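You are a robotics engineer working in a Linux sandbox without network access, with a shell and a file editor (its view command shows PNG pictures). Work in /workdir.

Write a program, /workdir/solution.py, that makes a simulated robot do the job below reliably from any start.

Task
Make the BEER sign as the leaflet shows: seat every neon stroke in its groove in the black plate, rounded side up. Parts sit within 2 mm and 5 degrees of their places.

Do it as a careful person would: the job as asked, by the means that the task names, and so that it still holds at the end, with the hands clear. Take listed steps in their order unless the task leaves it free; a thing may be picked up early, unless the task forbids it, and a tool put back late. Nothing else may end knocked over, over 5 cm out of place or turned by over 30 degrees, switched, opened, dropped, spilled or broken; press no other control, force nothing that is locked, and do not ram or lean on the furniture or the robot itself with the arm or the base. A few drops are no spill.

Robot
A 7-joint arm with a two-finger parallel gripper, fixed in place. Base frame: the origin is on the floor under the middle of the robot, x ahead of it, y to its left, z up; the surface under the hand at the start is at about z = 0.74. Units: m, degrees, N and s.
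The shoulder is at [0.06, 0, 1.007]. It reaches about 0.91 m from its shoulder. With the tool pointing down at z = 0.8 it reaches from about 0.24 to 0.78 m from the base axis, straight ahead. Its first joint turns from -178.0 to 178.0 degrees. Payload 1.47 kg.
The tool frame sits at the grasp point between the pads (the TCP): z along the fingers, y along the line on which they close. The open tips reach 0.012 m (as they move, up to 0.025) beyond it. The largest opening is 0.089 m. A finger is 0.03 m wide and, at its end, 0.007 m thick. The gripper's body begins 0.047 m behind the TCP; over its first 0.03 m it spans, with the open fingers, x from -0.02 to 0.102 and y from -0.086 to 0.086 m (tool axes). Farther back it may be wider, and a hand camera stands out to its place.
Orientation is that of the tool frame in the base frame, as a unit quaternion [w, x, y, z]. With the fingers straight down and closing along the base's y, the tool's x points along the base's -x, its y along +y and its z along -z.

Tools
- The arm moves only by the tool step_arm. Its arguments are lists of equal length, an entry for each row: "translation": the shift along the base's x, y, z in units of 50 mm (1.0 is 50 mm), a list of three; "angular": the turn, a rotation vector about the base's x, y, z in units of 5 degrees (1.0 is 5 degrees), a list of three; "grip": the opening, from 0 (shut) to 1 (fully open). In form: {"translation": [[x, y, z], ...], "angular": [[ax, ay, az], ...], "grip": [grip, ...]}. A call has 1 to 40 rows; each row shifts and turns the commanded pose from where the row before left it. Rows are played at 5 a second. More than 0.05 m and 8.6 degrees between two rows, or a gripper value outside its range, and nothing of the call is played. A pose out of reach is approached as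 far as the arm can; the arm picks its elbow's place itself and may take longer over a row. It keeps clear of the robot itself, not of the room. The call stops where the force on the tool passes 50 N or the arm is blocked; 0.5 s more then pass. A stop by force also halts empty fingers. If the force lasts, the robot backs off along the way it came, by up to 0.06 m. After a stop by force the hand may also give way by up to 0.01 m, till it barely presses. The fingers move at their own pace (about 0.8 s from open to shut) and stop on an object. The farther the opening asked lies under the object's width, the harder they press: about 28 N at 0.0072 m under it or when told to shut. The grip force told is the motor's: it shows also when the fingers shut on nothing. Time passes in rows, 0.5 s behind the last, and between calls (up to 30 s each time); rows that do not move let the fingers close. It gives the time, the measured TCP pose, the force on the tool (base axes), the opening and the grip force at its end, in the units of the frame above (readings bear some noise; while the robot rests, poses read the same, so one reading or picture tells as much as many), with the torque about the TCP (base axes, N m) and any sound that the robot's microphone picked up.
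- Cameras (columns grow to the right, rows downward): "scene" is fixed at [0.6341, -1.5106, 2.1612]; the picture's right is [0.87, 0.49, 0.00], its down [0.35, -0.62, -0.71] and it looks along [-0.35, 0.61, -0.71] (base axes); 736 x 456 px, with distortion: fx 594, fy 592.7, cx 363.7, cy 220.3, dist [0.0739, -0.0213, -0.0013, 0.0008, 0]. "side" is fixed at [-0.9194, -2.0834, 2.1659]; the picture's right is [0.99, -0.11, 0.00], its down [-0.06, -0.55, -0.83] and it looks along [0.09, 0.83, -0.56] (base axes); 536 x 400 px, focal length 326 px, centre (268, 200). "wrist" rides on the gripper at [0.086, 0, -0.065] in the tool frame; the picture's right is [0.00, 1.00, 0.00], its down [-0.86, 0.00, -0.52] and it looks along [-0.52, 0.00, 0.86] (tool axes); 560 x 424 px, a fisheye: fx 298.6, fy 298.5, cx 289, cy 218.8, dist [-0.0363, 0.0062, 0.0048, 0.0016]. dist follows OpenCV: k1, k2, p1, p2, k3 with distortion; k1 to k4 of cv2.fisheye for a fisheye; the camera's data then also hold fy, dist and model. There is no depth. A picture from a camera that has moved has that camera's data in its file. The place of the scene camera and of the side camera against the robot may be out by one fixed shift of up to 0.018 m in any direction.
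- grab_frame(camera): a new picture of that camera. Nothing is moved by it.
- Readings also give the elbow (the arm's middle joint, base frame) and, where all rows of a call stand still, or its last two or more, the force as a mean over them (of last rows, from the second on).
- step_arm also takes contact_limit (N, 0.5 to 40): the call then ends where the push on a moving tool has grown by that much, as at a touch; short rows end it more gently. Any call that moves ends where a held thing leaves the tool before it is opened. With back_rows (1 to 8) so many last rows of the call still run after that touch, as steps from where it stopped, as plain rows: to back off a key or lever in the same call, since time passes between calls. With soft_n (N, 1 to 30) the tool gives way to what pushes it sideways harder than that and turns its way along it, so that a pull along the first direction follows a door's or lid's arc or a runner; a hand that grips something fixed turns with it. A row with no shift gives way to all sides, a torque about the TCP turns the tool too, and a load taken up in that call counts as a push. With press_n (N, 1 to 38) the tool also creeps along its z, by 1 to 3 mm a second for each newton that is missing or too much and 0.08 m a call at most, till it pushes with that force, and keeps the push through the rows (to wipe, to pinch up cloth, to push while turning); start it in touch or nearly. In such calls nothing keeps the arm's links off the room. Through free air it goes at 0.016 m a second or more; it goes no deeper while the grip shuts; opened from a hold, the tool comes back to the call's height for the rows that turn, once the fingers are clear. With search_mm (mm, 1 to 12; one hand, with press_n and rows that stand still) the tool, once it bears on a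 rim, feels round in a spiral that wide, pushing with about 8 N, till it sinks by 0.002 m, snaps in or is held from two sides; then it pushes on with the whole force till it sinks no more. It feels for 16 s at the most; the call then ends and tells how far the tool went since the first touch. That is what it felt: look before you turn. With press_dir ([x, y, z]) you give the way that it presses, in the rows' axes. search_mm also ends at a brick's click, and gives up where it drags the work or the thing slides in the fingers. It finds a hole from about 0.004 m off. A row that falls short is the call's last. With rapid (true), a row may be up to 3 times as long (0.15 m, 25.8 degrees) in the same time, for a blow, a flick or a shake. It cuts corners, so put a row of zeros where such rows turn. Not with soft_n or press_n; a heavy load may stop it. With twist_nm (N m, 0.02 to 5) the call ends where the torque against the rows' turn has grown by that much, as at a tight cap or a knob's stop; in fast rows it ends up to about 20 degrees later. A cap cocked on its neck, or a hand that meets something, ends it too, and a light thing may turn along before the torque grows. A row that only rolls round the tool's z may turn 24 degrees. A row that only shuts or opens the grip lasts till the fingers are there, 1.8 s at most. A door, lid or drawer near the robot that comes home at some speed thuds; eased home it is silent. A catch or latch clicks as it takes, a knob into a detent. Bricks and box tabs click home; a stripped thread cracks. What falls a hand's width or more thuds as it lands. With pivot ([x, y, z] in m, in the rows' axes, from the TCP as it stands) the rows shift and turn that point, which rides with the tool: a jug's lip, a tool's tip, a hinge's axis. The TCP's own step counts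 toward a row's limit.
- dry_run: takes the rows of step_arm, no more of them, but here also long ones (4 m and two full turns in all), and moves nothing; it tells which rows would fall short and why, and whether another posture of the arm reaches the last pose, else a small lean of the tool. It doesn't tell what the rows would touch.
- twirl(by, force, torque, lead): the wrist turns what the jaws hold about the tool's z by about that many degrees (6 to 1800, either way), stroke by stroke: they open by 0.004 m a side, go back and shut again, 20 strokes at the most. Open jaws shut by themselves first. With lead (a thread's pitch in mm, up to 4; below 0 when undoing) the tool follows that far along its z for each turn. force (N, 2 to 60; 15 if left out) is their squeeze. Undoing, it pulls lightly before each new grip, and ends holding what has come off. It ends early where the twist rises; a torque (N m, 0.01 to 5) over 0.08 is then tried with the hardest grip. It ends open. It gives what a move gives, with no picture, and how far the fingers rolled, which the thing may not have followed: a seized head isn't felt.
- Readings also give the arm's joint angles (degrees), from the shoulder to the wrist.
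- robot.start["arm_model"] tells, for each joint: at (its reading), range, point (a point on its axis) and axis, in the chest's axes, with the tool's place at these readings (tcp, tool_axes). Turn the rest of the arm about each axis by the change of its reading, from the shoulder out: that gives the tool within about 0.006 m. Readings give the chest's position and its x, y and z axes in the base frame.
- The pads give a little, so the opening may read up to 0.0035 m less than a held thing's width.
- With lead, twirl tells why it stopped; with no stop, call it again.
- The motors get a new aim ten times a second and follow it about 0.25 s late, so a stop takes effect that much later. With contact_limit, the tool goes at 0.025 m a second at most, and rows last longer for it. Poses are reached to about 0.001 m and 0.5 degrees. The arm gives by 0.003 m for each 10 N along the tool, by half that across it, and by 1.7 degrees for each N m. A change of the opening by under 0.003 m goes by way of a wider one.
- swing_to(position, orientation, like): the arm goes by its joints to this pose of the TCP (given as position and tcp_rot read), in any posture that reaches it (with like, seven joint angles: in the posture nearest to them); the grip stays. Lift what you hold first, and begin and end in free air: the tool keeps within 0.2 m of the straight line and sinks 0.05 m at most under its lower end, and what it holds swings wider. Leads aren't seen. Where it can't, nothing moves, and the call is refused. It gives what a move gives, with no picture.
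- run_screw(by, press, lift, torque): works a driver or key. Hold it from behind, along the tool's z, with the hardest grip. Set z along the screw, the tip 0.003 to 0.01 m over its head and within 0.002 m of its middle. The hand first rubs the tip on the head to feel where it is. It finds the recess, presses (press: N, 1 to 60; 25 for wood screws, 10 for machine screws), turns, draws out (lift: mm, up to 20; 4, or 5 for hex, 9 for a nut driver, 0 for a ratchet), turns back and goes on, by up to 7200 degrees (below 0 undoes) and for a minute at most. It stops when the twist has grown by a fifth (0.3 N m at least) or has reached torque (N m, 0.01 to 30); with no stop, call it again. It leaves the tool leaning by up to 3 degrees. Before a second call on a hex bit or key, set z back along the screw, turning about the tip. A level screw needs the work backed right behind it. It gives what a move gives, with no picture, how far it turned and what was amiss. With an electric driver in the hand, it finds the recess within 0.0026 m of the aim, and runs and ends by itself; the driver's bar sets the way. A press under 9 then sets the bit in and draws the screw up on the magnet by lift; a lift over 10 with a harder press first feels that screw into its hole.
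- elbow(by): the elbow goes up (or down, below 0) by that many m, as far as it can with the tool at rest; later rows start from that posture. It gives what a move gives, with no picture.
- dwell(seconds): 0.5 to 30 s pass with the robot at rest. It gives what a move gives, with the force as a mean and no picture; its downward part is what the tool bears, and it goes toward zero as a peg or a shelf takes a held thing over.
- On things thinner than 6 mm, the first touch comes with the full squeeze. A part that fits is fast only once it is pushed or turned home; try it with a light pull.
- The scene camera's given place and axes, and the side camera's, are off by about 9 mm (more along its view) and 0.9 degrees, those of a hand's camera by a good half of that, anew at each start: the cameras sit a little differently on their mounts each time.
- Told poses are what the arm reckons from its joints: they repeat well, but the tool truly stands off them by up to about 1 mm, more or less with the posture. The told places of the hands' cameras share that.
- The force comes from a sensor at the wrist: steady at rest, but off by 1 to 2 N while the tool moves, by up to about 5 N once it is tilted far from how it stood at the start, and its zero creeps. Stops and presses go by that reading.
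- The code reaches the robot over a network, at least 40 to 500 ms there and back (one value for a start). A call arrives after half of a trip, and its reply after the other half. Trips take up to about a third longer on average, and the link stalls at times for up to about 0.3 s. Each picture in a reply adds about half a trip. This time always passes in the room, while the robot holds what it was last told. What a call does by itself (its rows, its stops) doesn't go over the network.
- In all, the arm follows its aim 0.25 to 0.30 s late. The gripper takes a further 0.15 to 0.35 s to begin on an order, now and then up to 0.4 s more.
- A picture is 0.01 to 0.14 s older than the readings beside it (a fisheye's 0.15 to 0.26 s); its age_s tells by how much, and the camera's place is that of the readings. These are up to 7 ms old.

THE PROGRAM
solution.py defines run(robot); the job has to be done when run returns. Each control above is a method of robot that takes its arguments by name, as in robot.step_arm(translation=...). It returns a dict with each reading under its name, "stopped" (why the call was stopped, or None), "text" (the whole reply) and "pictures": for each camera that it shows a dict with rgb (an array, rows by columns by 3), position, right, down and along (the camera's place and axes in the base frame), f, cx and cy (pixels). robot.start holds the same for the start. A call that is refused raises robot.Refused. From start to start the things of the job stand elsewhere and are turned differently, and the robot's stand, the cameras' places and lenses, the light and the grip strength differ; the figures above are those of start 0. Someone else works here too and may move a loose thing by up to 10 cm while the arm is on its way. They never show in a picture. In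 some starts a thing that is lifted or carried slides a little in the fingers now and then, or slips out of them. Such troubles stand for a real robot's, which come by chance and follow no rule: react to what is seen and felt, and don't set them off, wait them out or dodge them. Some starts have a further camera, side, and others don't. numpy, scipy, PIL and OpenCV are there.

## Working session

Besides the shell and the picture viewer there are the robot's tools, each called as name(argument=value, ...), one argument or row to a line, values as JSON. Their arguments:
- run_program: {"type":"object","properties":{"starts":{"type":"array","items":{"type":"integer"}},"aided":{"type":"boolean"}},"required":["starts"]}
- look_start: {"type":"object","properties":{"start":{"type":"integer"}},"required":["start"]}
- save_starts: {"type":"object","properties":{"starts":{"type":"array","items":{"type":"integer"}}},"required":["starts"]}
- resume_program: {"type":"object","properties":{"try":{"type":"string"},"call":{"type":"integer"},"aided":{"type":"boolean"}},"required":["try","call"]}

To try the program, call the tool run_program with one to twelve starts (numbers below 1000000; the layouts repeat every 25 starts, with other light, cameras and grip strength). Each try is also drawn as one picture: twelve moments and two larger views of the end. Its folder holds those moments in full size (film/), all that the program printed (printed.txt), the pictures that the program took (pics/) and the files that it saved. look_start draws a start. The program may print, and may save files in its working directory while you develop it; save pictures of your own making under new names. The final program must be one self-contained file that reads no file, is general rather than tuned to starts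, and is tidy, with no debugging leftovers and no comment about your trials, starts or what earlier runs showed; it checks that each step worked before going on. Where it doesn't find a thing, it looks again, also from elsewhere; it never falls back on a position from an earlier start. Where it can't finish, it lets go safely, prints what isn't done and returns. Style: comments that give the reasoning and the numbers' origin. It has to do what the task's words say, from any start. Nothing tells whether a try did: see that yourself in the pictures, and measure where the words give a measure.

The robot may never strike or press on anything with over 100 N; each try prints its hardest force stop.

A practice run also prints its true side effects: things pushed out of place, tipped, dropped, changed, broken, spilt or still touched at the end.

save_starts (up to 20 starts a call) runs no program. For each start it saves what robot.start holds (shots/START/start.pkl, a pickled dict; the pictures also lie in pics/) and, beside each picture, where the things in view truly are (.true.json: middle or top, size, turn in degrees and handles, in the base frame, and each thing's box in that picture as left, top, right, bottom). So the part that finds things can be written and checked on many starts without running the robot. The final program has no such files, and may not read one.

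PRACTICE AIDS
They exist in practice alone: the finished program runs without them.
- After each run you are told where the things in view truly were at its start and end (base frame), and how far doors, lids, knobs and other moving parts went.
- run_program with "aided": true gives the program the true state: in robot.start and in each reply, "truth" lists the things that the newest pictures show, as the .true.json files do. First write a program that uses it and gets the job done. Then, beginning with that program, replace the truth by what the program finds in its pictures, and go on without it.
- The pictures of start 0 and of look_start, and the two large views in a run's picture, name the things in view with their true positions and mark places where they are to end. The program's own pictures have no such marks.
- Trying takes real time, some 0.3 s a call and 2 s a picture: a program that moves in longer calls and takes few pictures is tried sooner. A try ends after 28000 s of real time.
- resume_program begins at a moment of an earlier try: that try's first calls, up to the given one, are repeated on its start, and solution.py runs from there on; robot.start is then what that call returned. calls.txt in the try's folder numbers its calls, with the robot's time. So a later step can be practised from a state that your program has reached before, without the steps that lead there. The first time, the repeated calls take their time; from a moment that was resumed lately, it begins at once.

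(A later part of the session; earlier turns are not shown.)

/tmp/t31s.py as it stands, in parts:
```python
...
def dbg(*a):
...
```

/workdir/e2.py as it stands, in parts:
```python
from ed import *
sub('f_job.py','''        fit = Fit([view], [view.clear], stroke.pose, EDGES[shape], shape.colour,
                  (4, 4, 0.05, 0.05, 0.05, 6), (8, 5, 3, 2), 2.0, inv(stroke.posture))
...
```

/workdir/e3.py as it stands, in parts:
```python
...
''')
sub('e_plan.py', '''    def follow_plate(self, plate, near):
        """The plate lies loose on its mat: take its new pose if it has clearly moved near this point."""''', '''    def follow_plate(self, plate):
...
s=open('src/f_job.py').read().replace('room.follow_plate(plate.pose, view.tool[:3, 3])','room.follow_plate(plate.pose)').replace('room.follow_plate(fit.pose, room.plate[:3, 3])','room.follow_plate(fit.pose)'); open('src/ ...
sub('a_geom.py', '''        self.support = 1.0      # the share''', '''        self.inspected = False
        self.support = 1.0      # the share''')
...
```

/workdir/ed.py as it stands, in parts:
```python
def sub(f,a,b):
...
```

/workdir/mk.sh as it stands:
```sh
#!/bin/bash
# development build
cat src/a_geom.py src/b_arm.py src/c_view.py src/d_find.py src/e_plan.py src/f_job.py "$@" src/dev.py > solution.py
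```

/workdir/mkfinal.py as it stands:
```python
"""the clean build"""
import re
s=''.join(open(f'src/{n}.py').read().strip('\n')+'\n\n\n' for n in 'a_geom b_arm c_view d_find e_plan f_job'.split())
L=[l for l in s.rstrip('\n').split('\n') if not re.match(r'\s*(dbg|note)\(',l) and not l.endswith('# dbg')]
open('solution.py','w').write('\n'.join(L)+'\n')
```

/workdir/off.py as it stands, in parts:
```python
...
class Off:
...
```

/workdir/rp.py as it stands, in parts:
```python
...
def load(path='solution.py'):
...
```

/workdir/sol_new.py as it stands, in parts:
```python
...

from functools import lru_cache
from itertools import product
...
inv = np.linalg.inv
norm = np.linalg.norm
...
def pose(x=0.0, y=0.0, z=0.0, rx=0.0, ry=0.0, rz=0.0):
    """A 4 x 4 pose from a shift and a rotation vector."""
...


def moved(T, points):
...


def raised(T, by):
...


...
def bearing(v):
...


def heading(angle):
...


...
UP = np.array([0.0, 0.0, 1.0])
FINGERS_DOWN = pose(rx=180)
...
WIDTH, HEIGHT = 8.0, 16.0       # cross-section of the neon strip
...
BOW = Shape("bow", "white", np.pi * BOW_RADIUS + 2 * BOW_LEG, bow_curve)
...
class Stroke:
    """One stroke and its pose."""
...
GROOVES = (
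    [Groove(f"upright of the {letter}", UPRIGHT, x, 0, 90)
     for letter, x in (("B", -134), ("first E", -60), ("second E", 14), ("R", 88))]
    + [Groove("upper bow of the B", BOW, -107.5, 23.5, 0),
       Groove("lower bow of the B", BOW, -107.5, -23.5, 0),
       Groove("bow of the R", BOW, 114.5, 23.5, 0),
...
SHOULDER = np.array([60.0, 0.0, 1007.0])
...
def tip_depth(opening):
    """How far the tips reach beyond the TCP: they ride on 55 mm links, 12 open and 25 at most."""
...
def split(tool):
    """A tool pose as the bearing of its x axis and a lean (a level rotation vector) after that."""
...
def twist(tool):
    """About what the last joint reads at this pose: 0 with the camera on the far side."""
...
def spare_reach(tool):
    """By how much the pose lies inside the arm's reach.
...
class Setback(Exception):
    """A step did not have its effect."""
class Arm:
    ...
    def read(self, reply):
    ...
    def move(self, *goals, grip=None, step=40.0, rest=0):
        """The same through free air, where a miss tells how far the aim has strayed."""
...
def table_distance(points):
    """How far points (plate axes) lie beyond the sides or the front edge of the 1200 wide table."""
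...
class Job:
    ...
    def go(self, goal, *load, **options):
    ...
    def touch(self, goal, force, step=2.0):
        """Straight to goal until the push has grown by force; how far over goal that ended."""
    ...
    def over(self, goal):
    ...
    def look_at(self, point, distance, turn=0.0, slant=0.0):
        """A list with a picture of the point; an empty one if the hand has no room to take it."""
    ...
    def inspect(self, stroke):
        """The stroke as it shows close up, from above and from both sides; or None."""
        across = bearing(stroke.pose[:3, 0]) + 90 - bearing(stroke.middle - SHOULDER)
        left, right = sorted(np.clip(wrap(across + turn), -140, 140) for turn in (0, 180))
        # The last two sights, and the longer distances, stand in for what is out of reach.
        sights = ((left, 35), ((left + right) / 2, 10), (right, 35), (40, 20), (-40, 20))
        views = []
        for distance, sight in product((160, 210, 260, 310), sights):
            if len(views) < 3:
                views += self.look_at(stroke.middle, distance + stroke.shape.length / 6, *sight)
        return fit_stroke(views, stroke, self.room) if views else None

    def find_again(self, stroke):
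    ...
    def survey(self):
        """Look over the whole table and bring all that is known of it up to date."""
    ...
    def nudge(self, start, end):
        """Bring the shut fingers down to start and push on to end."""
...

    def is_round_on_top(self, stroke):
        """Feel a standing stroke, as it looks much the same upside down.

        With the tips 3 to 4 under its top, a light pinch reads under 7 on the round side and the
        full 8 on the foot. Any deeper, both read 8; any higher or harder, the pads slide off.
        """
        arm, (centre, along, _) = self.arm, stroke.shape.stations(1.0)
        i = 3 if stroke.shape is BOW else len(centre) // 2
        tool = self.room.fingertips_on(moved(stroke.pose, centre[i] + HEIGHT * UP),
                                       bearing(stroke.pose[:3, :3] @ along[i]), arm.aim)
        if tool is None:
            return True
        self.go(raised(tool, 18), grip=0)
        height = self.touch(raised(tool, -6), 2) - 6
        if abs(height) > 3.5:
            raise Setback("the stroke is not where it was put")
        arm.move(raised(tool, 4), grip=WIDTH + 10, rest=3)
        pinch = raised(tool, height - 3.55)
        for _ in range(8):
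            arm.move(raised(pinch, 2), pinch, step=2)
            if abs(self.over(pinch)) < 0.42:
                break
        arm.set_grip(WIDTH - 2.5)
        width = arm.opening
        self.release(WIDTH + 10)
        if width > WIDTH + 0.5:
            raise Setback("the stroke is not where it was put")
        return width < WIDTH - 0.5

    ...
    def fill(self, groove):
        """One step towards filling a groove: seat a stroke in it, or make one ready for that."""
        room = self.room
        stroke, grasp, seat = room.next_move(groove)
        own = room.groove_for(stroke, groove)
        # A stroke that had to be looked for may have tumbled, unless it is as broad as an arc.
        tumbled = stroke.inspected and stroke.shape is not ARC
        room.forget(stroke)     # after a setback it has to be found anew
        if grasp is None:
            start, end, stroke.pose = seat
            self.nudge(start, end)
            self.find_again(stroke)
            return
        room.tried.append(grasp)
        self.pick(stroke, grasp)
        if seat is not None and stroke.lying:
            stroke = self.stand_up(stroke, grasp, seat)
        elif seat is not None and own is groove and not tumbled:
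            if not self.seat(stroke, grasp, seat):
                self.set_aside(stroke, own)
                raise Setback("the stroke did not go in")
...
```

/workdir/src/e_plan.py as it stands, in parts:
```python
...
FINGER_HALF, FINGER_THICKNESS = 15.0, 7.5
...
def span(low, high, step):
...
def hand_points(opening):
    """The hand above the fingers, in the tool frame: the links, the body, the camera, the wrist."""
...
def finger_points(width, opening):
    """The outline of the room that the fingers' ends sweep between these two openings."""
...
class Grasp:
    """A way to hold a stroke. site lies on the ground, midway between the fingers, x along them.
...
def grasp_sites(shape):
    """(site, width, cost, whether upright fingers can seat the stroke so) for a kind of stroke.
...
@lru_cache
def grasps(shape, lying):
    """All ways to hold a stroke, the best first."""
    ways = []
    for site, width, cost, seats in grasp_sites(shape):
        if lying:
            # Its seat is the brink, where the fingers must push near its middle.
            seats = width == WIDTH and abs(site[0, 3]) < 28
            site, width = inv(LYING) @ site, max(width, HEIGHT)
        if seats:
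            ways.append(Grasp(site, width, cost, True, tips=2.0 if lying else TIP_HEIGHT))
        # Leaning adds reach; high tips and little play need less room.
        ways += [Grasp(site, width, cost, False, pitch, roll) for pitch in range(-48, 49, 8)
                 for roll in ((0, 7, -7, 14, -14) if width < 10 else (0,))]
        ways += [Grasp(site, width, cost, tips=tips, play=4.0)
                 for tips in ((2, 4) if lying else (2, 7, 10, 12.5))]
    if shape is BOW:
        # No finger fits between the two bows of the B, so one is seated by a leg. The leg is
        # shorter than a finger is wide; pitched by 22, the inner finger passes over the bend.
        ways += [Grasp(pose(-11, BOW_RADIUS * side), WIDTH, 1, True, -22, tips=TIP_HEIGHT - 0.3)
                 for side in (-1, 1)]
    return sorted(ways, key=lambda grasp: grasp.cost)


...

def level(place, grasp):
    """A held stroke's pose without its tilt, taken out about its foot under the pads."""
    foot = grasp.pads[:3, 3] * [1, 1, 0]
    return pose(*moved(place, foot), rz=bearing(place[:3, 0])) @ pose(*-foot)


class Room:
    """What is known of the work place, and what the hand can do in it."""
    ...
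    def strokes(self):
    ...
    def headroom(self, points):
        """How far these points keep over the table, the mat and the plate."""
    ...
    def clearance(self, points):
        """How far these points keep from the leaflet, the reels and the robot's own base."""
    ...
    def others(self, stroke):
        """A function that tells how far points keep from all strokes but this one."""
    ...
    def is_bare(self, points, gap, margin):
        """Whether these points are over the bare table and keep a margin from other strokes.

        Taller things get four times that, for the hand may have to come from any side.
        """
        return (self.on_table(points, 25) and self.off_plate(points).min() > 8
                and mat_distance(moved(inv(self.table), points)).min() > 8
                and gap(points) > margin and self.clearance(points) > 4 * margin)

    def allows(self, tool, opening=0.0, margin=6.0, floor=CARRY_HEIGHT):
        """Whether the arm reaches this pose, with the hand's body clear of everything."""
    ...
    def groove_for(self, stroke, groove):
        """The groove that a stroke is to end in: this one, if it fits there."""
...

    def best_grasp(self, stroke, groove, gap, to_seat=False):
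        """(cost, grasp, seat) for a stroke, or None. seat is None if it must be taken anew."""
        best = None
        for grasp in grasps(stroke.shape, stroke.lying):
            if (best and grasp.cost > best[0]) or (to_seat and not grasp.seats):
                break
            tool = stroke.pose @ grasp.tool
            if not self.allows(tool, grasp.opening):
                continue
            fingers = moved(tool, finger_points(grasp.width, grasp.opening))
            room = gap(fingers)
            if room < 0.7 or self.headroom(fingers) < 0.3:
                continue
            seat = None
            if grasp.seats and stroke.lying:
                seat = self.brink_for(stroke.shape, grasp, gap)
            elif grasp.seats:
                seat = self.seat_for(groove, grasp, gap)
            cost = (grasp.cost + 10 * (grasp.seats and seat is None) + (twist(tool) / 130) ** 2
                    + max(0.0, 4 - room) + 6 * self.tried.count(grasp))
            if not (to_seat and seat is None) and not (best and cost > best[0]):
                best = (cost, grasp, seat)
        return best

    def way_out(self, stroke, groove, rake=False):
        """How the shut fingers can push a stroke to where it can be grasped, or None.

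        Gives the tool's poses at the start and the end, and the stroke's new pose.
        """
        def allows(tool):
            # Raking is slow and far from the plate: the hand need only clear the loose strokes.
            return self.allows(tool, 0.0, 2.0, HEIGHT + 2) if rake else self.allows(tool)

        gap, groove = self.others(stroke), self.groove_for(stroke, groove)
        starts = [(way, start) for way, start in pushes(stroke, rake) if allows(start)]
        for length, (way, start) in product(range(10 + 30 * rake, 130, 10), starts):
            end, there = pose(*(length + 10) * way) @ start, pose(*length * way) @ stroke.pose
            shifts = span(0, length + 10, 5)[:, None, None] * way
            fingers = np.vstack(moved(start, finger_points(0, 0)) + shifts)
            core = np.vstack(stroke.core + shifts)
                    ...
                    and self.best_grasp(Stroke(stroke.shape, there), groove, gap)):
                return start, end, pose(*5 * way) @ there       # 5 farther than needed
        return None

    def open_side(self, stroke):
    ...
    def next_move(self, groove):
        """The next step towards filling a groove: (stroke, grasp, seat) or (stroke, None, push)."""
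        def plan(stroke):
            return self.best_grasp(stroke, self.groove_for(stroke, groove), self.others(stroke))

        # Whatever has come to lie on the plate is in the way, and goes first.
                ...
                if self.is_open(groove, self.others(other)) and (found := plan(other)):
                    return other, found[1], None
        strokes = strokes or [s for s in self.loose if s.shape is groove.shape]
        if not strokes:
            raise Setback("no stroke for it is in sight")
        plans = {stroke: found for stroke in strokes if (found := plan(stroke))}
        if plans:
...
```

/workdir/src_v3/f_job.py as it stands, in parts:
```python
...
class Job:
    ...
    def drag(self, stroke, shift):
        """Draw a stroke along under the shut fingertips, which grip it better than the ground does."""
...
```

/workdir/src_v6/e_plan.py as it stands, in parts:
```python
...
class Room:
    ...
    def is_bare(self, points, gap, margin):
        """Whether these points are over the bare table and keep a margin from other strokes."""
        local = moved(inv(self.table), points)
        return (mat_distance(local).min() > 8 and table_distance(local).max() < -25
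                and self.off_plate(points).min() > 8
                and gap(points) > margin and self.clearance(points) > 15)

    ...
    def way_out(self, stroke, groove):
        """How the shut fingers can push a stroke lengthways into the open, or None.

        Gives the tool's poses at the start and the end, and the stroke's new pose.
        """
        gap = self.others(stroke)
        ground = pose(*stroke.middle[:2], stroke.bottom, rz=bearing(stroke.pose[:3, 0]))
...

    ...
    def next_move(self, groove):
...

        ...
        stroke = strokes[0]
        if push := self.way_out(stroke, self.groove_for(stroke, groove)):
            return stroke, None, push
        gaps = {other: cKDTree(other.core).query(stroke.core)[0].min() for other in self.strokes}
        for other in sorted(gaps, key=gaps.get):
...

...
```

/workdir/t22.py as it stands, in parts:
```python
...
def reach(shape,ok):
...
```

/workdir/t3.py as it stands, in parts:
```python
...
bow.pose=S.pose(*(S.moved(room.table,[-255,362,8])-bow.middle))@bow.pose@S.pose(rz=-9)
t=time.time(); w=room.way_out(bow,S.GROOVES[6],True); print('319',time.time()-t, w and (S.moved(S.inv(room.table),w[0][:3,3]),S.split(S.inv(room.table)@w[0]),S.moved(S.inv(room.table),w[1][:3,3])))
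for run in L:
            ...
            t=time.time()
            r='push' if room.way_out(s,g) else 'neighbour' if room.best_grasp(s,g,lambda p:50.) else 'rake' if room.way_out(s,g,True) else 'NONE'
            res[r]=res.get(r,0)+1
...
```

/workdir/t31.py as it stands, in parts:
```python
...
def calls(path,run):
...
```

```bash
cd /workdir && cp src_v6/e_plan.py src/e_plan.py && cat > e1.py <<'E'
from ed import *
sub('e_plan.py','''        """Whether these points are over the bare table and keep a margin from other strokes."""
''','''        """Whether these points are over the bare table and keep a margin from other strokes.

        Taller things get four times that, for the hand may have to come from any side.
        """
''')
sub('e_plan.py','self.clearance(points) > 15)','self.clearance(points) > 4 * margin)')
sub('e_plan.py','''def level(place, grasp):''','''# A move of the shut fingers: the tool's poses at its start and its end, the pose that it gives the
# stroke, and whether the tips drag that by its top instead of pushing it from behind.
Shove = namedtuple("Shove", "start end place drags")


def level(place, grasp):''')
sub('a_geom.py','from functools','from collections import namedtuple\nfrom functools')
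sub('e_plan.py','''        """How the shut fingers can push a stroke lengthways into the open, or None.

        Gives the tool's poses at the start and the end, and the stroke's new pose.
        """
''','''        """The Shove that pushes a hemmed-in stroke lengthways into the open, or None."""
''')
sub('e_plan.py','''                return start, end, pose(*5 * way) @ there       # 5 farther than needed
        return None
''','''                return Shove(start, end, pose(*5 * way) @ there, False)     # 5 more than needed
        return None

    def way_in(self, stroke):
        """The Shove by which leaning fingers drag in a stroke that no grasp reaches, or None."""
        gap, home = self.others(stroke), bearing(SHOULDER - stroke.middle)
        line = moved(stroke.pose, stroke.shape.line[16:-16] + HEIGHT / 2 * UP)  # 8 from the ends
        x, y, _ = line[np.argmin(norm(line - SHOULDER, axis=1))]
        top, turns = stroke.core[:, 2].max() + WIDTH / 2, sorted(range(-75, 76, 15), key=abs)
        for length, lean, turn, spin in product((90, 60, 30), (20, 30, 40, 50), turns, (90, -90)):
            # The lower finger's outer edge comes down 2 beyond the crest, where it hooks a little.
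            start = (pose(x, y, top, rz=home + turn) @ pose(x=-2, ry=lean)
                     @ pose(-FINGER_THICKNESS, 0, tip_depth(0), rz=spin) @ FINGERS_DOWN)
            shifts = span(0, length, 5)[:, None, None] * heading(home + turn)
            pull, core = pose(*shifts[-1, 0]), np.vstack(stroke.core + shifts)
            hand = moved(start, np.r_[hand_points(0.0), finger_points(0, 0)])
            if (all(self.allows(tool, 0.0, 3.0, HEIGHT) for tool in (start, pull @ start))
                    and gap(np.vstack(hand + shifts)) > 8 and gap(core) > WIDTH / 2
                    and self.clearance(core) > 0 and self.headroom(core) > 1
                    and table_distance(moved(inv(self.table), core)).max() < 0):
                return Shove(start, pull @ start, pull @ stroke.pose, True)
        return None
''')
sub('e_plan.py','(stroke, grasp, seat) or (stroke, None, push)."""','(stroke, grasp, seat) or (stroke, None, shove)."""')
sub('e_plan.py','"""The next step towards filling a groove:','"""The next step to fill a groove:')
sub('e_plan.py','''        if push := self.way_out(stroke, self.groove_for(stroke, groove)):
            return stroke, None, push
''','''        if shove := self.way_out(stroke, self.groove_for(stroke, groove)):
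            return stroke, None, shove
''')
sub('e_plan.py','''                return other, found[1], None
        raise Setback("the fingers have no room at the stroke")''','''                return other, found[1], None
        if shove := self.way_in(stroke):        # last, as that may tip it over
            return stroke, None, shove
        raise Setback("the fingers have no room at the stroke")''')
sub('f_job.py','''            start, end, stroke.pose = seat
            self.nudge(start, end)
            self.find_again(stroke)
''','''            start, end, stroke.pose, drags = seat
            (self.drag if drags else self.nudge)(start, end)
            self.find_again(stroke)
''')
sub('f_job.py','''    def is_round_on_top(self''','''    def drag(self, start, end):
        """Bear down with some 6 N on a stroke's top, which is at start, and draw it to end."""
        arm = self.arm
        self.go(raised(start, 25), grip=0)
        self.touch(raised(start, -5), 3)
        self.lean(1.5)
        dbg(' drag', self.over(start), arm.force)
        self.touch(raised(end, arm.aim[2, 3] - start[2, 3]), 15, step=4)
        dbg(' dragged', (end - arm.tool)[:3, 3], arm.force)
        arm.move(raised(arm.aim, 30), step=10)

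    def is_round_on_top(self''')
E
PYTHONPATH=. python3 e1.py && python3 mkfinal.py && cp solution.py sol_new.py && awk 'length>100' solution.py
sed -i 's/room.way_out(bow,S.GROOVES\[6\],True)/room.way_in(bow)/; s/room.way_out(s,g,True)/room.way_in(s)/' t3.py; time python3 t3.py 0
cat > t6.py <<'E'
# a state for resuming 042_start319 after its call 208
from off import *
import pickle
S=load('sol_new.py'); O=Off(S,'042_start319'); room=O.room
print(open('runs/042_start319/calls.txt').read().split('\n')[200:212])
E
python3 t6.py
```

```text
319 0.14727234840393066 (array([-254.14,  342.32,   40.69]), (np.float64(152.14118944226925), array([ 26.52, -14.02,   0.  ])), array([-296.2 ,  262.75,   40.69]))
340 340
cal 0.9209120521172638 [461.36 -21.42 751.14]
leaflet 38.57257 [  0.87 220.01   0.  ]
['201 328.7 s step_arm', '202 329.6 s step_arm', '203 333.2 s step_arm', '204 338.0 s swing_to', '205 344.6 s step_arm', '206 344.7 s grab_frame', '207 346.2 s step_arm', '208 347.4 s step_arm', '209 354.1 s step_arm', '210 354.2 s grab_frame', '211 356.7 s step_arm', '212 356.8 s grab_frame']Traceback (most recent call last):
  File "/workdir/t3.py", line 18, in <module>
    if gap(s.core)<8 or room.clearance(s.core)<10 or room.off_plate(s.core).min()<8 or not room.on_table(s.middle,15): continue
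                                                                                           ^^^^^^^^^^^^^
AttributeError: 'Room' object has no attribute 'on_table'

real	0m0.687s
user	0m0.813s
sys	0m0.044s
```

```bash
cd /workdir && sed -i 's/not room.on_table(s.middle,15)/S.table_distance(S.moved(S.inv(room.table),s.middle))>-15/' t3.py && (python3 t3.py 0 | grep -v rake\ ) ; cat > /tmp/tail.py <<'E'

_fp = Job.find_plate
def _find(self):
    _fp(self); r = self.room
    r.seated = {g: Stroke(g.shape, r.plate @ g.seat) for g in GROOVES[:6]}
    self.survey()
    r.loose = [s for s in r.loose if s.shape is not BOW]
Job.find_plate = _find
_fill = Job.fill
def _f(self, g):
    if g is GROOVES[7]: raise ValueError('test done')
    _fill(self, g)
Job.fill = _f
SETBACKS = 4
E
./mk.sh /tmp/tail.py
```

```text
319 0.10145163536071777 (array([-254.14,  342.32,   40.69]), (np.float64(152.14118944226925), array([ 26.52, -14.02,   0.  ])), array([-296.2 ,  262.75,   40.69]))
034_start200 arc [552.  80.   8.] -37 dist 825 clear 162 NONE 12.5
034_start207 bow [-272.  315.    8.] 75 dist 884 clear 26 NONE 1.7
034_start207 bow [-279.  320.    8.] 80 dist 891 clear 32 NONE 1.7
034_start207 bow [-312.  344.    8.] 99 dist 924 clear 41 NONE 1.1
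034_start207 bar [358.  81.   8.] 137 dist 689 clear 127 neighbour 0.3
042_start317 upright [-583.  165.    8.] 59 dist 872 clear 107 NONE 1.2
042_start324 arc [-548.  181.    8.] 173 dist 913 clear 72 NONE 3.9
042_start324 arc [-559.  111.    8.] -180 dist 869 clear 129 NONE 7.2
1278 {'rake': 24, 'NONE': 7, 'neighbour': 1}
```

resume_program(
  try="042_start319",
  call=210,
)

```text
start 319: the program ran to its end; ended at 863 s after 217 calls; force stops 1, the hardest at 50 N; side effects: none; picture: runs/043_start319/film.png
truly, at the start (base frame, m): white neon upright middle [0.299, 0.352, 0.748], turned -104.0 degrees; white neon upright middle [0.372, 0.336, 0.748], turned -122.0 degrees; white neon upright middle [0.339, 0.451, 0.748], turned -11.0 degrees; white neon upright middle [0.279, 0.187, 0.748], turned -112.0 degrees; white neon bow middle [0.577, 0.296, 0.748], turned 75.0 degrees; white neon bow middle [0.749, 0.277, 0.748], turned -96.0 degrees; white neon bow middle [0.666, -0.306, 0.748], turned 123.0 degrees; short white neon bar middle [0.462, -0.301, 0.748], turned 32.0 degrees; short white neon bar middle [0.41, -0.377, 0.748], turned 60.0 degrees; short white neon bar middle [0.283, -0.004, 0.748], turned -100.0 degrees; short white neon bar middle [0.519, -0.291, 0.748], turned 137.0 degrees; short white neon bar middle [0.647, -0.392, 0.748], turned 88.0 degrees; short white neon bar middle [0.367, -0.383, 0.748], turned -102.0 degrees; white neon leg middle [0.552, -0.385, 0.748], turned 157.0 degrees; long blue neon line middle [0.458, 0.191, 0.748], turned 0.0 degrees; long blue neon line middle [0.43, -0.235, 0.748], turned 174.0 degrees
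truly, at the end (base frame, m): white neon upright middle [0.461, 0.04, 0.755], turned -180.0 degrees; white neon upright middle [0.461, 0.114, 0.755], turned 180.0 degrees; white neon upright middle [0.461, -0.108, 0.755], turned 0.0 degrees; white neon upright middle [0.461, -0.034, 0.755], turned -180.0 degrees; white neon bow middle [0.437, 0.086, 0.755], turned -90.0 degrees; white neon bow middle [0.823, 0.237, 0.748], turned -102.0 degrees; white neon bow middle [0.484, 0.087, 0.755], turned -90.0 degrees; short white neon bar middle [0.462, -0.301, 0.748], turned 32.0 degrees; short white neon bar middle [0.283, -0.004, 0.748], turned -100.0 degrees; short white neon bar middle [0.519, -0.291, 0.748], turned 137.0 degrees; short white neon bar middle [0.647, -0.392, 0.748], turned 88.0 degrees; short white neon bar middle [0.367, -0.383, 0.748], turned -102.0 degrees; white neon leg middle [0.552, -0.385, 0.748], turned 157.0 degrees; long blue neon line middle [0.458, 0.191, 0.748], turned 0.0 degrees; long blue neon line middle [0.43, -0.235, 0.748], turned 174.0 degrees; orange neon arc middle [0.468, 0.317, 0.748], turned 87.0 degrees
```

```bash
cd /workdir && ./lg 043_start319 | cut -c1-260 | head -80
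```

```text
[15] cal [460.41 -20.09 751.75 0.09 0.04 -90.42] 0.77 [4.1 -3.53 3.72 -0.37 0.03 0.27] [-0.01 0.88 0.15 -0.12]
[21] felt [0.32 0.53]
[25] leaflet 38.3 [0.84 222.01 0 0 0 1]
[31] !! wound up [-13.6, -16.5, 64.1, 127.3, 21.7, 46.5, -16.0]
[45] found [('leg', 19, 0.74), ('leg', 25, 1.08), ('leg', 19, 0.76), ('bar', 14, 0.28)]
[45] survey 11 missing []
[47] plate 0.88 [-0.51 0.28 0.36 -0.01 0 0.03]
[49] leaflet 38.31 [2.84 222.04 0 0 0 1]
[67] found [('bow', 14, 0.19), ('bow', 72, 0.79)]
[73] inspect bow [(0.59, 0)]
[73] at [823.63 234.79 748.17] axis [-0.21 -0.98 0] 0.73 0.73 None
[73] survey 11 missing []
[73] bow of the R takes bow at [-258 361 8]
[76] drag 18.84 [-0.2 -0.2 0.7]
[77] dragged [0.35 0.25 -18.34] [0.4 0.7 -0.5]
[84] inspect bow [(0.05, 0)]
[84] SETBACK the stroke is not where it was put
bow of the R: the stroke is not where it was put; looking again
[88] plate 0.88 [-1.08 -0.04 0.21 -0.01 0.01 0.07]
[90] leaflet 39.15 [-0.38 226 0 0 0 -0.5]
[104] !! wound up [19.7, -25.2, -68.0, 128.0, -32.7, 50.4, 23.9]
[110] found [('bow', 74, 0.83)]
[116] inspect bow [(0.6, 0)]
[116] at [823.59 234.89 748.17] axis [-0.21 -0.98 0] 0.72 0.72 None
[116] survey 11 missing []
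[116] bow of the R takes bow at [-258 361 8]
[119] drag 17.24 [-0.1 0.1 0.4]
[120] dragged [-0.69 -0.56 -16.44] [0.2 0.3 -0.4]
[127] inspect bow [(0.05, 0)]
[127] SETBACK the stroke is not where it was put
bow of the R: the stroke is not where it was put; looking again
[131] plate 0.88 [-0.88 -0.22 0.38 -0.01 0 0.05]
[133] leaflet 39.37 [-2.37 228.02 0 0 0 -0.5]
[151] found [('bow', 12, 0.09), ('bow', 71, 0.69)]
[158] inspect bow [(0.55, 0), (0.53, 0), (0.52, 0)]
[158] at [823.82 234.84 748.17] axis [-0.21 -0.98 0] 0.62 0.67 None
[158] survey 11 missing []
[158] bow of the R takes bow at [-258 362 8]
[161] drag -1.36 [0.4 0.1 1.2]
[162] dragged [0.23 0.16 3.16] [0.3 0.4 -0.5]
[169] inspect bow [(0.05, 0)]
[169] SETBACK the stroke is not where it was put
bow of the R: the stroke is not where it was put; looking again
[173] plate 0.88 [-0.23 0.48 0.4 0 0 0.05]
[173] !! wound up [144.4, 44.5, -150.5, 154.0, 27.9, 54.2, -22.0]
[177] leaflet 39.59 [-9.56 234.38 0 0 0 -2.5]
[195] found [('bow', 13, 0.14), ('bow', 75, 0.79)]
[202] inspect bow [(0.63, 0)]
[202] at [823.99 235 748.17] axis [-0.2 -0.98 0] 0.73 0.73 None
[202] survey 11 missing []
[202] bow of the R takes bow at [-258 362 8]
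[205] drag -1.66 [-0.9 -0.4 2.6]
 [206] stops so far: 1, the hardest at 50 N | stopped in row 5: the force on the tool passed its limit at 50 N (the readings are from after the stop); the commanded pose is now the measured one
[206] dragged [-70.36 38.21 0.76] [1.3 -0.3 2.1]
 [207] stops so far: 1, the hardest at 50 N
 [208] stops so far: 1, the hardest at 50 N
 [210] stops so far: 1, the hardest at 50 N
 [212] stops so far: 1, the hardest at 50 N
[213] inspect bow [(0.05, 0)]
[213] SETBACK the stroke is not where it was put
bow of the R: the stroke is not where it was put; looking again
 [214] stops so far: 1, the hardest at 50 N
 [215] stops so far: 1, the hardest at 50 N
Stopped: the stroke is not where it was put
 [216] stops so far: 1, the hardest at 50 N
 [217] stops so far: 1, the hardest at 50 N
Not done: bow of the R, leg of the R, top bar of the first E, middle bar of the first E, bottom bar of the first E, top bar of the second E, middle bar of the second E, bottom bar of the second E, upper blue line, lower blue line, upper orange arc, lower orang
```

```bash
cd /workdir && cat > t6.py <<'E'
from rp import *
import pickle
S=load('sol_new.py'); log=pickle.load(open('runs/043_start319/rec.pkl','rb')); N=pickle.load(open('runs/043_start319/notes.pkl','rb'))
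st=[n for n in N if n[1]=='state'][0][2]; table=st[1]
np.set_printoptions(precision=1,suppress=True,linewidth=220)
for i in [*range(67,87),*range(157,172),*range(202,208)]:
    n,k,x=log[i]
    if n=='grab_frame' or isinstance(x,str): print(i,n); continue
    T=S.pose(*1000*np.array(x['position'])); T[:3,:3]=S.Rotation.from_quat(np.roll(x['tcp_rot'],-1)).as_matrix(); R=S.spare_reach(T); T=S.inv(table)@T
    print(i,n,len(k.get('grip',[])),x['t'],T[:3,3],round(S.split(T)[0]),S.split(T)[1][:2],round(R),x['ft_force'],np.round(x['joint angles']),(x['stopped'] or '')[:90], 'reach'*('out of reach' in x['text']))
print([S.moved(S.inv(table),r) for r in st[3]])
E
python3 t6.py
```

```text
67 grab_frame
68 step_arm 17 465.9 [-298.6  257.4  118.1] 67 [ 32.3 -13.5] 95 [0.4, -0.1, -0.1] [ 39.  43. -14.  84. -32.  36.  76.]  
69 grab_frame
70 step_arm 30 472.8 [-276.   308.4  202.3] -112 [18.5 -7.6] 10 [0.3, 0.1, -0.2] [  15.   57.   23.   42.  -36.   72. -124.]  
71 grab_frame
72 step_arm 30 479.7 [-293.   269.6  183.1] 67 [23.  -9.5] 55 [0.4, 0.1, -0.5] [ 29.  42.  -4.  70. -20.  53.  60.]  
73 grab_frame
74 step_arm 27 496.7 [-254.2  341.1   64.4] 168 [29.2 -6.6] 43 [0.5, 0.3, 0.2] [ 17.  59.   5.  63. -34.  36. -34.]  
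75 step_arm 15 498.2 [-254.6  340.4   59.8] 168 [29.3 -6.5] 44 [0.1, 0.1, -0.2] [ 17.  59.   5.  63. -34.  36. -34.] stopped in row 5: the force on the tool changed by as much as was asked; the commanded pos 
76 step_arm 2 499.3 [-254.7  340.5   59.5] 168 [29.3 -6.5] 43 [-0.2, -0.2, 0.7] [ 17.  59.   5.  63. -34.  36. -34.]  
77 step_arm 23 504.5 [-274.6  253.5   59. ] 168 [29.3 -6.3] 115 [0.4, 0.7, -0.5] [ 23.  44.   0.  90. -40.  27. -20.]  
78 step_arm 4 506.0 [-275.2  253.5   89.1] 168 [29.2 -6.4] 114 [0.4, 0.4, -0.6] [ 23.  41.   2.  90. -39.  30. -23.]  
79 step_arm 16 509.9 [-291.4  200.5   93.4] 79 [19.9 -4.1] 127 [0.4, 0.0, -0.3] [ 34.  36.  -8.  96. -14.  34.  50.]  
80 grab_frame
81 step_arm 29 516.5 [-275.1  276.1  120. ] -109 [19.  -6.3] 58 [0.5, 0.1, -0.3] [  10.   49.   23.   70.  -38.   53. -117.]  
82 grab_frame
83 step_arm 30 523.4 [-302.5  197.5   85.9] 71 [23.6 -7.9] 129 [0.5, 0.1, -0.1] [ 41.  37. -14.  96. -19.  32.  65.]  
84 grab_frame
85 step_arm 1 534.5 [-302.6  197.4   86. ] 71 [23.6 -7.9] 130 [0.4, 0.1, -0.4] [ 41.  37. -14.  96. -19.  32.  65.]  
86 step_arm 3 535.8 [-302.7  197.6  106.7] 71 [23.6 -7.9] 128 [0.5, 0.1, -0.4] [ 41.  35. -14.  96. -19.  35.  64.]  
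157 step_arm 30 693.9 [-276.   310.2  202.7] -113 [18.2 -7.6] 8 [0.6, 0.2, -0.1] [  29.   57.  -13.   40.   -3.   69. -133.]  
158 grab_frame
159 step_arm 15 710.2 [-255.3  341.6   66.2] 168 [29.3 -6.4] 43 [0.5, 0.2, -0.6] [ 38.  63. -29.  64.  12.  33. -57.]  
160 step_arm 16 714.2 [-255.1  341.7   39.3] 168 [29.3 -6.4] 41 [0.2, 0.4, 0.1] [ 37.  65. -29.  64.  12.  31. -56.] stopped in row 16: the force on the tool changed by as much as was asked; the commanded po 
161 step_arm 2 715.3 [-255.1  341.9   39.3] 168 [29.4 -6.5] 41 [0.4, 0.1, 1.2] [ 37.  65. -29.  64.  12.  31. -56.]  
162 step_arm 23 720.6 [-274.8  253.8   37.5] 167 [29.3 -6.6] 113 [0.3, 0.4, -0.5] [ 51.  52. -32.  91.  10.  20. -51.]  
163 step_arm 4 722.0 [-274.7  253.9   67.9] 167 [29.3 -6.6] 114 [0.2, 0.3, -0.4] [ 52.  49. -33.  92.   9.  22. -51.]  
164 step_arm 16 725.9 [-293.3  200.6   92.3] 78 [19.8 -3.9] 126 [-0.1, 0.3, 0.0] [ 67.  49. -49.  94.  34.  38.  21.]  
165 grab_frame
166 step_arm 29 732.5 [-277.5  276.8  120.2] -109 [18.8 -6.4] 55 [0.5, 0.5, -0.5] [  33.   48.  -14.   71.   -4.   48. -133.]  
167 grab_frame
168 step_arm 30 739.4 [-299.6  212.3   97.9] 71 [14.  -4.7] 91 [0.2, 0.8, -0.1] [ 61.  52. -47.  83.  32.  50.  29.]  
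169 grab_frame
170 step_arm 1 751.4 [-299.6  212.3   97.8] 71 [13.9 -4.6] 91 [0.7, 0.3, 0.1] [ 61.  52. -47.  83.  32.  50.  29.]  
171 step_arm 3 752.7 [-299.6  211.7  117.8] 71 [14.  -4.6] 89 [0.5, 0.5, -0.1] [ 61.  50. -48.  82.  31.  52.  30.]  
202 grab_frame
203 step_arm 24 820.9 [-256.6  342.2   65.6] 152 [ 26.6 -13.9] 22 [0.6, -0.1, -0.3] [ 29.  65. -13.  52. -16.  46. -27.]  
204 step_arm 15 824.7 [-256.6  342.6   39. ] 152 [ 26.6 -13.9] 21 [0.3, -0.3, 0.4] [ 29.  68. -13.  51. -17.  44. -26.] stopped in row 15: the force on the tool changed by as much as was asked; the commanded po 
205 step_arm 2 825.8 [-256.7  342.7   39. ] 152 [ 26.7 -14. ] 21 [-0.9, -0.4, 2.6] [ 29.  68. -13.  51. -17.  44. -26.]  
206 step_arm 23 827.3 [-260.3  333.2   39.9] 152 [ 26.8 -13.9] 28 [1.3, -0.3, 2.1] [ 30.  65. -14.  56. -17.  42. -25.] stopped in row 5: the force on the tool passed its limit at 50 N (the readings are from af 
207 step_arm 4 828.7 [-260.1  332.9   68.8] 152 [ 26.7 -13.9] 29 [0.7, 0.1, -0.4] [ 30.  62. -13.  57. -17.  44. -26.]  
[array([431.7, 356.9,  12. ]), array([-448.1,  340.2,   12. ])]
```

View /workdir/runs/043_start319/film.png

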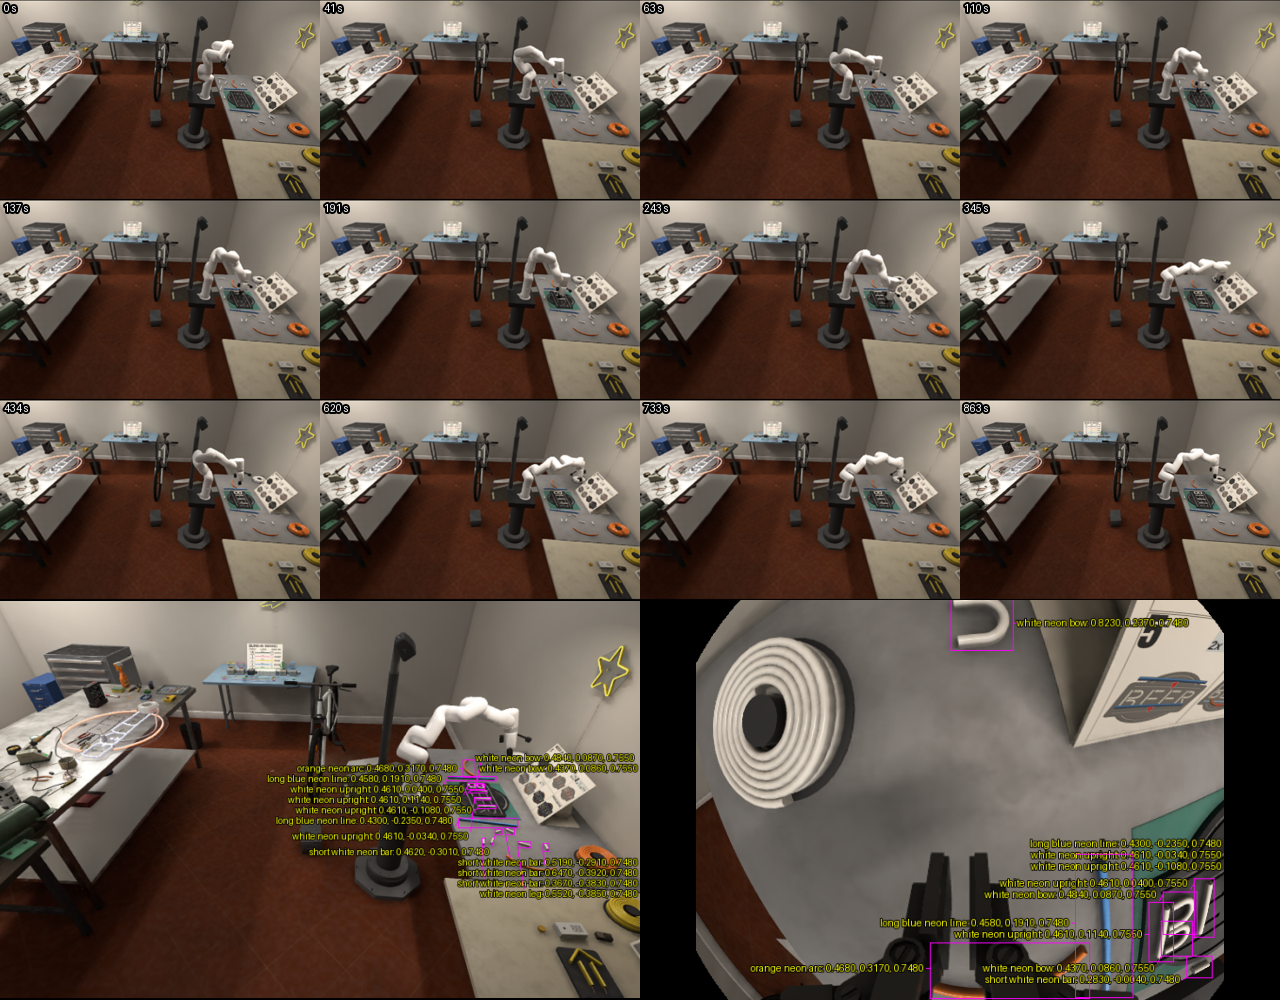

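```bash
cd /workdir && cp src_v6/e_plan.py src_v6/a_geom.py src_v6/f_job.py src/ && cat > e1.py <<'E'
from ed import *
sub('e_plan.py','''        """Whether these points are over the bare table and keep a margin from other strokes."""
''','''        """Whether these points are over the bare table and keep a margin from other strokes.

        Taller things get four times that, for the hand may have to come from any side.
        """
''')
sub('e_plan.py','self.clearance(points) > 15)','self.clearance(points) > 4 * margin)')
sub('f_job.py','''        views = []
        # The last two stand in for sides that are out of reach.
        for turn, slant in ((left, 35), ((left + right) / 2, 10), (right, 35), (40, 20), (-40, 20)):
            if len(views) < 3:
                views += self.look_at(stroke.middle, 160 + stroke.shape.length / 6, turn, slant)
''','''        # The last two sights, and the longer distances, stand in for what is out of reach.
        sights = ((left, 35), ((left + right) / 2, 10), (right, 35), (40, 20), (-40, 20))
        views = []
        for distance, sight in product((160, 210, 260, 310), sights):
            if len(views) < 3:
                views += self.look_at(stroke.middle, distance + stroke.shape.length / 6, *sight)
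''')
E
PYTHONPATH=. python3 e1.py && python3 mkfinal.py && cp solution.py sol_new.py
cat > t5.py <<'E'
from rp import *
import pickle
from itertools import product
S=load('sol_new.py'); plate,leaf,reels,p=pickle.load(open('c319.pkl','rb'))
room=S.Room(plate); room.leaflet,room.reels=leaf,reels
s=S.Stroke(S.BOW,S.pose(823.6,234.8,room.table[2,3],rz=-102)@S.pose(*-S.BOW.middle)); ok=[]
for k,(site,width,cost,seats) in enumerate(S.grasp_sites(S.BOW)):
    for pitch,roll in product(range(-56,57,4),range(-35,36,7) if width<10 else (0,-5,5,-10,10)):
        g=S.Grasp(site,width,0,False,pitch,roll); t=s.pose@g.tool; h=S.moved(t,S.hand_points(g.opening))
        if room.allows(t,g.opening,-2,10):
            r=room.reels; room.reels=[]; c=room.clearance(h); room.reels=r
            print(k,round(width),pitch,roll,'reach',round(S.spare_reach(t)),'clear',round(room.clearance(h)),'leaf',round(c),'floor',round(h[:,2].min()-room.table[2,3]),round(S.twist(t)))
# clearance along the moves of the test
log=pickle.load(open('runs/043_start319/rec.pkl','rb')); print(log[0][2]['arm_model'])
E
python3 t5.py
```

```text
3 8 -16 -35 reach 76 clear 0 leaf 0 floor 27 -64
3 8 -12 -35 reach 72 clear 8 leaf 8 floor 28 -63
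3 8 -8 -35 reach 66 clear 12 leaf 12 floor 28 -61
3 8 -4 -35 reach 59 clear 12 leaf 14 floor 29 -60
3 8 -4 -28 reach 42 clear 4 leaf 4 floor 33 -60
3 8 -4 -21 reach 21 clear 0 leaf 0 floor 36 -60
3 8 0 -35 reach 51 clear 6 leaf 18 floor 29 -59
3 8 0 -28 reach 33 clear 13 leaf 14 floor 33 -59
3 8 0 -21 reach 12 clear 9 leaf 9 floor 37 -59
3 8 4 -35 reach 42 clear 0 leaf 28 floor 29 -58
3 8 4 -28 reach 24 clear 7 leaf 24 floor 33 -58
3 8 8 -28 reach 14 clear 1 leaf 34 floor 32 -57
9 8 -4 -35 reach 30 clear 1 leaf 1 floor 29 -61
9 8 0 -35 reach 23 clear 6 leaf 10 floor 29 -60
9 8 4 -35 reach 14 clear 0 leaf 20 floor 29 -59
{'at': [51.22, -20.27, 3.85, 126.17, 1.43, 73.99, -125.5], 'range': [[-175.0, 175.0], [-116.0, 118.0], [-175.0, 175.0], [-3.0, 181.0], [-175.0, 175.0], [-95.0, 178.0], [-175.0, 175.0]], 'point': [[0.06, 0.0, 0.0], [0.06, 0.0, 0.0], [-0.0036, -0.0791, 0.2748], [0.0244, -0.0386, 0.293], [0.2267, 0.2477, 0.2735], [0.2267, 0.2477, 0.2735], [0.271, 0.3097, 0.1766]], 'axis': [[0.0, 0.0, 1.0], [-0.7795, 0.6264, 0.0], [-0.217, -0.2701, 0.9381], [-0.8173, 0.5758, -0.0233], [0.559, 0.7824, -0.2745], [-0.8135, 0.5815, 0.0007], [0.0002, 0.0015, -1.0]], 'slides': [False, False, False, False, False, False, False], 'tcp': [0.271, 0.3099, 0.0268], 'tool_axes': [[-1.0, 0.001, -0.0002], [0.001, 1.0, 0.0015], [0.0002, 0.0015, -1.0]]}
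```

```bash
cd /workdir && cat > e1.py <<'E'
from ed import *
sub('e_plan.py','''def grasps(shape, lying):
    """All ways to hold a stroke, the best first."""
    ways = []
''','''def grasps(shape, lying, steep=False):
    """All ways to hold a stroke, the best first. Steep ones reach farthest, but may tip it over."""
    ways, pitches = [], range(-56, 57, 4) if steep else range(-48, 49, 8)
    rolls = range(-35, 36, 7) if steep else (0, 7, -7, 14, -14)
''')
sub('e_plan.py','''        ways += [Grasp(site, width, cost, False, pitch, roll) for pitch in range(-48, 49, 8)
                 for roll in ((0, 7, -7, 14, -14) if width < 10 else (0,))]
''','''        ways += [Grasp(site, width, cost, False, pitch, roll)
                 for pitch, roll in product(pitches, rolls if width < 10 else (0,))]
''')
sub('e_plan.py','gap, to_seat=False):','gap, to_seat=False, steep=False):')
sub('e_plan.py','in grasps(stroke.shape, stroke.lying):','in grasps(stroke.shape, stroke.lying, steep):')
sub('e_plan.py','''        def plan(stroke):
            return self.best_grasp(stroke, self.groove_for(stroke, groove), self.others(stroke))
''','''        def plan(stroke, steep=False):
            own = self.groove_for(stroke, groove)
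            return self.best_grasp(stroke, own, self.others(stroke), steep=steep)
''')
sub('e_plan.py','''                return other, found[1], None
        raise Setback("the fingers have no room at the stroke")''','''                return other, found[1], None
        if found := plan(stroke, steep=True):
            return stroke, found[1], None
        raise Setback("the fingers have no room at the stroke")''')
E
PYTHONPATH=. python3 e1.py && python3 mkfinal.py && cp solution.py sol_new.py && awk 'length>100' solution.py; ./mk.sh /tmp/tail.py
```

```text
(no output)
```

resume_program(
  try="042_start319",
  call=210,
)

```text
start 319: the program ran to its end; ended at 569 s after 116 calls; force stops 0; side effects: none; picture: runs/044_start319/film.png
truly, at the start (base frame, m): white neon upright middle [0.299, 0.352, 0.748], turned -104.0 degrees; white neon upright middle [0.372, 0.336, 0.748], turned -122.0 degrees; white neon upright middle [0.339, 0.451, 0.748], turned -11.0 degrees; white neon upright middle [0.279, 0.187, 0.748], turned -112.0 degrees; white neon bow middle [0.577, 0.296, 0.748], turned 75.0 degrees; white neon bow middle [0.749, 0.277, 0.748], turned -96.0 degrees; white neon bow middle [0.666, -0.306, 0.748], turned 123.0 degrees; short white neon bar middle [0.462, -0.301, 0.748], turned 32.0 degrees; short white neon bar middle [0.41, -0.377, 0.748], turned 60.0 degrees; short white neon bar middle [0.283, -0.004, 0.748], turned -100.0 degrees; short white neon bar middle [0.519, -0.291, 0.748], turned 137.0 degrees; short white neon bar middle [0.647, -0.392, 0.748], turned 88.0 degrees; short white neon bar middle [0.367, -0.383, 0.748], turned -102.0 degrees; white neon leg middle [0.552, -0.385, 0.748],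 turned 157.0 degrees; long blue neon line middle [0.458, 0.191, 0.748], turned 0.0 degrees; long blue neon line middle [0.43, -0.235, 0.748], turned 174.0 degrees
truly, at the end (base frame, m): white neon upright middle [0.461, 0.04, 0.755], turned -180.0 degrees; white neon upright middle [0.461, 0.114, 0.755], turned 180.0 degrees; white neon upright middle [0.461, -0.108, 0.755], turned 0.0 degrees; white neon upright middle [0.461, -0.034, 0.755], turned -180.0 degrees; white neon bow middle [0.437, 0.086, 0.755], turned -90.0 degrees; white neon bow middle [0.484, -0.135, 0.755], turned -90.0 degrees; white neon bow middle [0.484, 0.087, 0.755], turned -90.0 degrees; short white neon bar middle [0.462, -0.301, 0.748], turned 32.0 degrees; short white neon bar middle [0.519, -0.291, 0.748], turned 137.0 degrees; short white neon bar middle [0.647, -0.392, 0.748], turned 88.0 degrees; short white neon bar middle [0.367, -0.383, 0.748], turned -102.0 degrees; white neon leg middle [0.552, -0.385, 0.748], turned 157.0 degrees; long blue neon line middle [0.458, 0.191, 0.748], turned 0.0 degrees; long blue neon line middle [0.43, -0.235, 0.748], turned 174.0 degrees; orange neon arc middle [0.468, 0.317, 0.748], turned 87.0 degrees; orange neon arc middle [0.53, -0.521, 0.748], turned 162.0 degrees
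```

```bash
cd /workdir && ./lg 044_start319 | cut -c1-220 | head -70
```

```text
[15] cal [460.26 -20.19 752.22 0.11 0.05 -90.3] 0.77 [3.91 -3.3 3.4 -0.3 -0.02 0.16] [-0.19 0.23 -0.04 -0.04]
[21] felt [0.04 0.16]
[25] leaflet 38.65 [0.84 222.01 0 0 0 1]
[31] !! wound up [-13.3, -16.8, 63.6, 127.4, 22.3, 46.7, -16.7]
[45] found [('bar', 23, 1.04), ('leg', 24, 1.05), ('leg', 20, 0.81)]
[45] survey 11 missing []
[47] plate 0.87 [-0.51 0.1 0.01 -0.01 0 0.05]
[49] leaflet 37.77 [2.84 222.04 0 0 0 1]
[67] found [('bow', 14, 0.18), ('bow', 71, 0.76)]
[73] inspect bow [(0.53, 0), (0.52, 0)]
[73] at [823.8 234.71 748.32] axis [-0.21 -0.98 0] 0.69 0.71 None
[73] survey 11 missing []
[73] bow of the R takes bow at [-257 362 8] cost 16.25 lean [-4 -21] w 8.0
[75] look [0.24 -0.53 0.09] 0.74 0.89
[78] grip 9.2 8.0 [-0.43 0.15 0.06 -0.13 0.11 -0.3]
[80] aside [-272.38 80 8]
[88] feel bow -0.4 -3.1 6.4
[90] bow of the R takes bow at [-272 80 8] cost 0.0 lean [0 -0] w 43.0
[92] look [0.09 -0.64 0.11] 0.89 0.73
[95] grip 43.1 43.0 [-0.05 0.33 0.87 0.15 -0.17 0]
[98] hand [0.68 -0.23 0.02 0.03] 0.81 0.64 plate 0.94
[102] rest 0.6 3.1 [0.5 -0.04 0.03] 0.9 0.62 plate [0.09 0.4 0 -0.01] 0.96
[106] push [0.4 0.1 0.1] 2.1 [0 0 0]
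[107] home [0.4 0 0] 0.1 [-2 1 7]
[113] press [-0.21]
[116] press [-0.13]
[9999] !! CRASH Traceback (most recent call last):
[9999] !! File "solution.py", line 2014, in run
[9999] !! try: _run(r)
[9999] !! ~~~~^^^
[9999] !! File "solution.py", line 1968, in run
[9999] !! job.work()
[9999] !! ~~~~~~~~^^
[9999] !! File "solution.py", line 1946, in work
[9999] !! self.fill(groove)
[9999] !! ~~~~~~~~~^^^^^^^^
[9999] !! File "solution.py", line 1985, in _f
[9999] !! if g is GROOVES[7]: raise ValueError('test done')
[9999] !! ^^^^^^^^^^^^^^^^^^^^^^^^^^^^^
[9999] !! ValueError: test done
[9999] !! 
```

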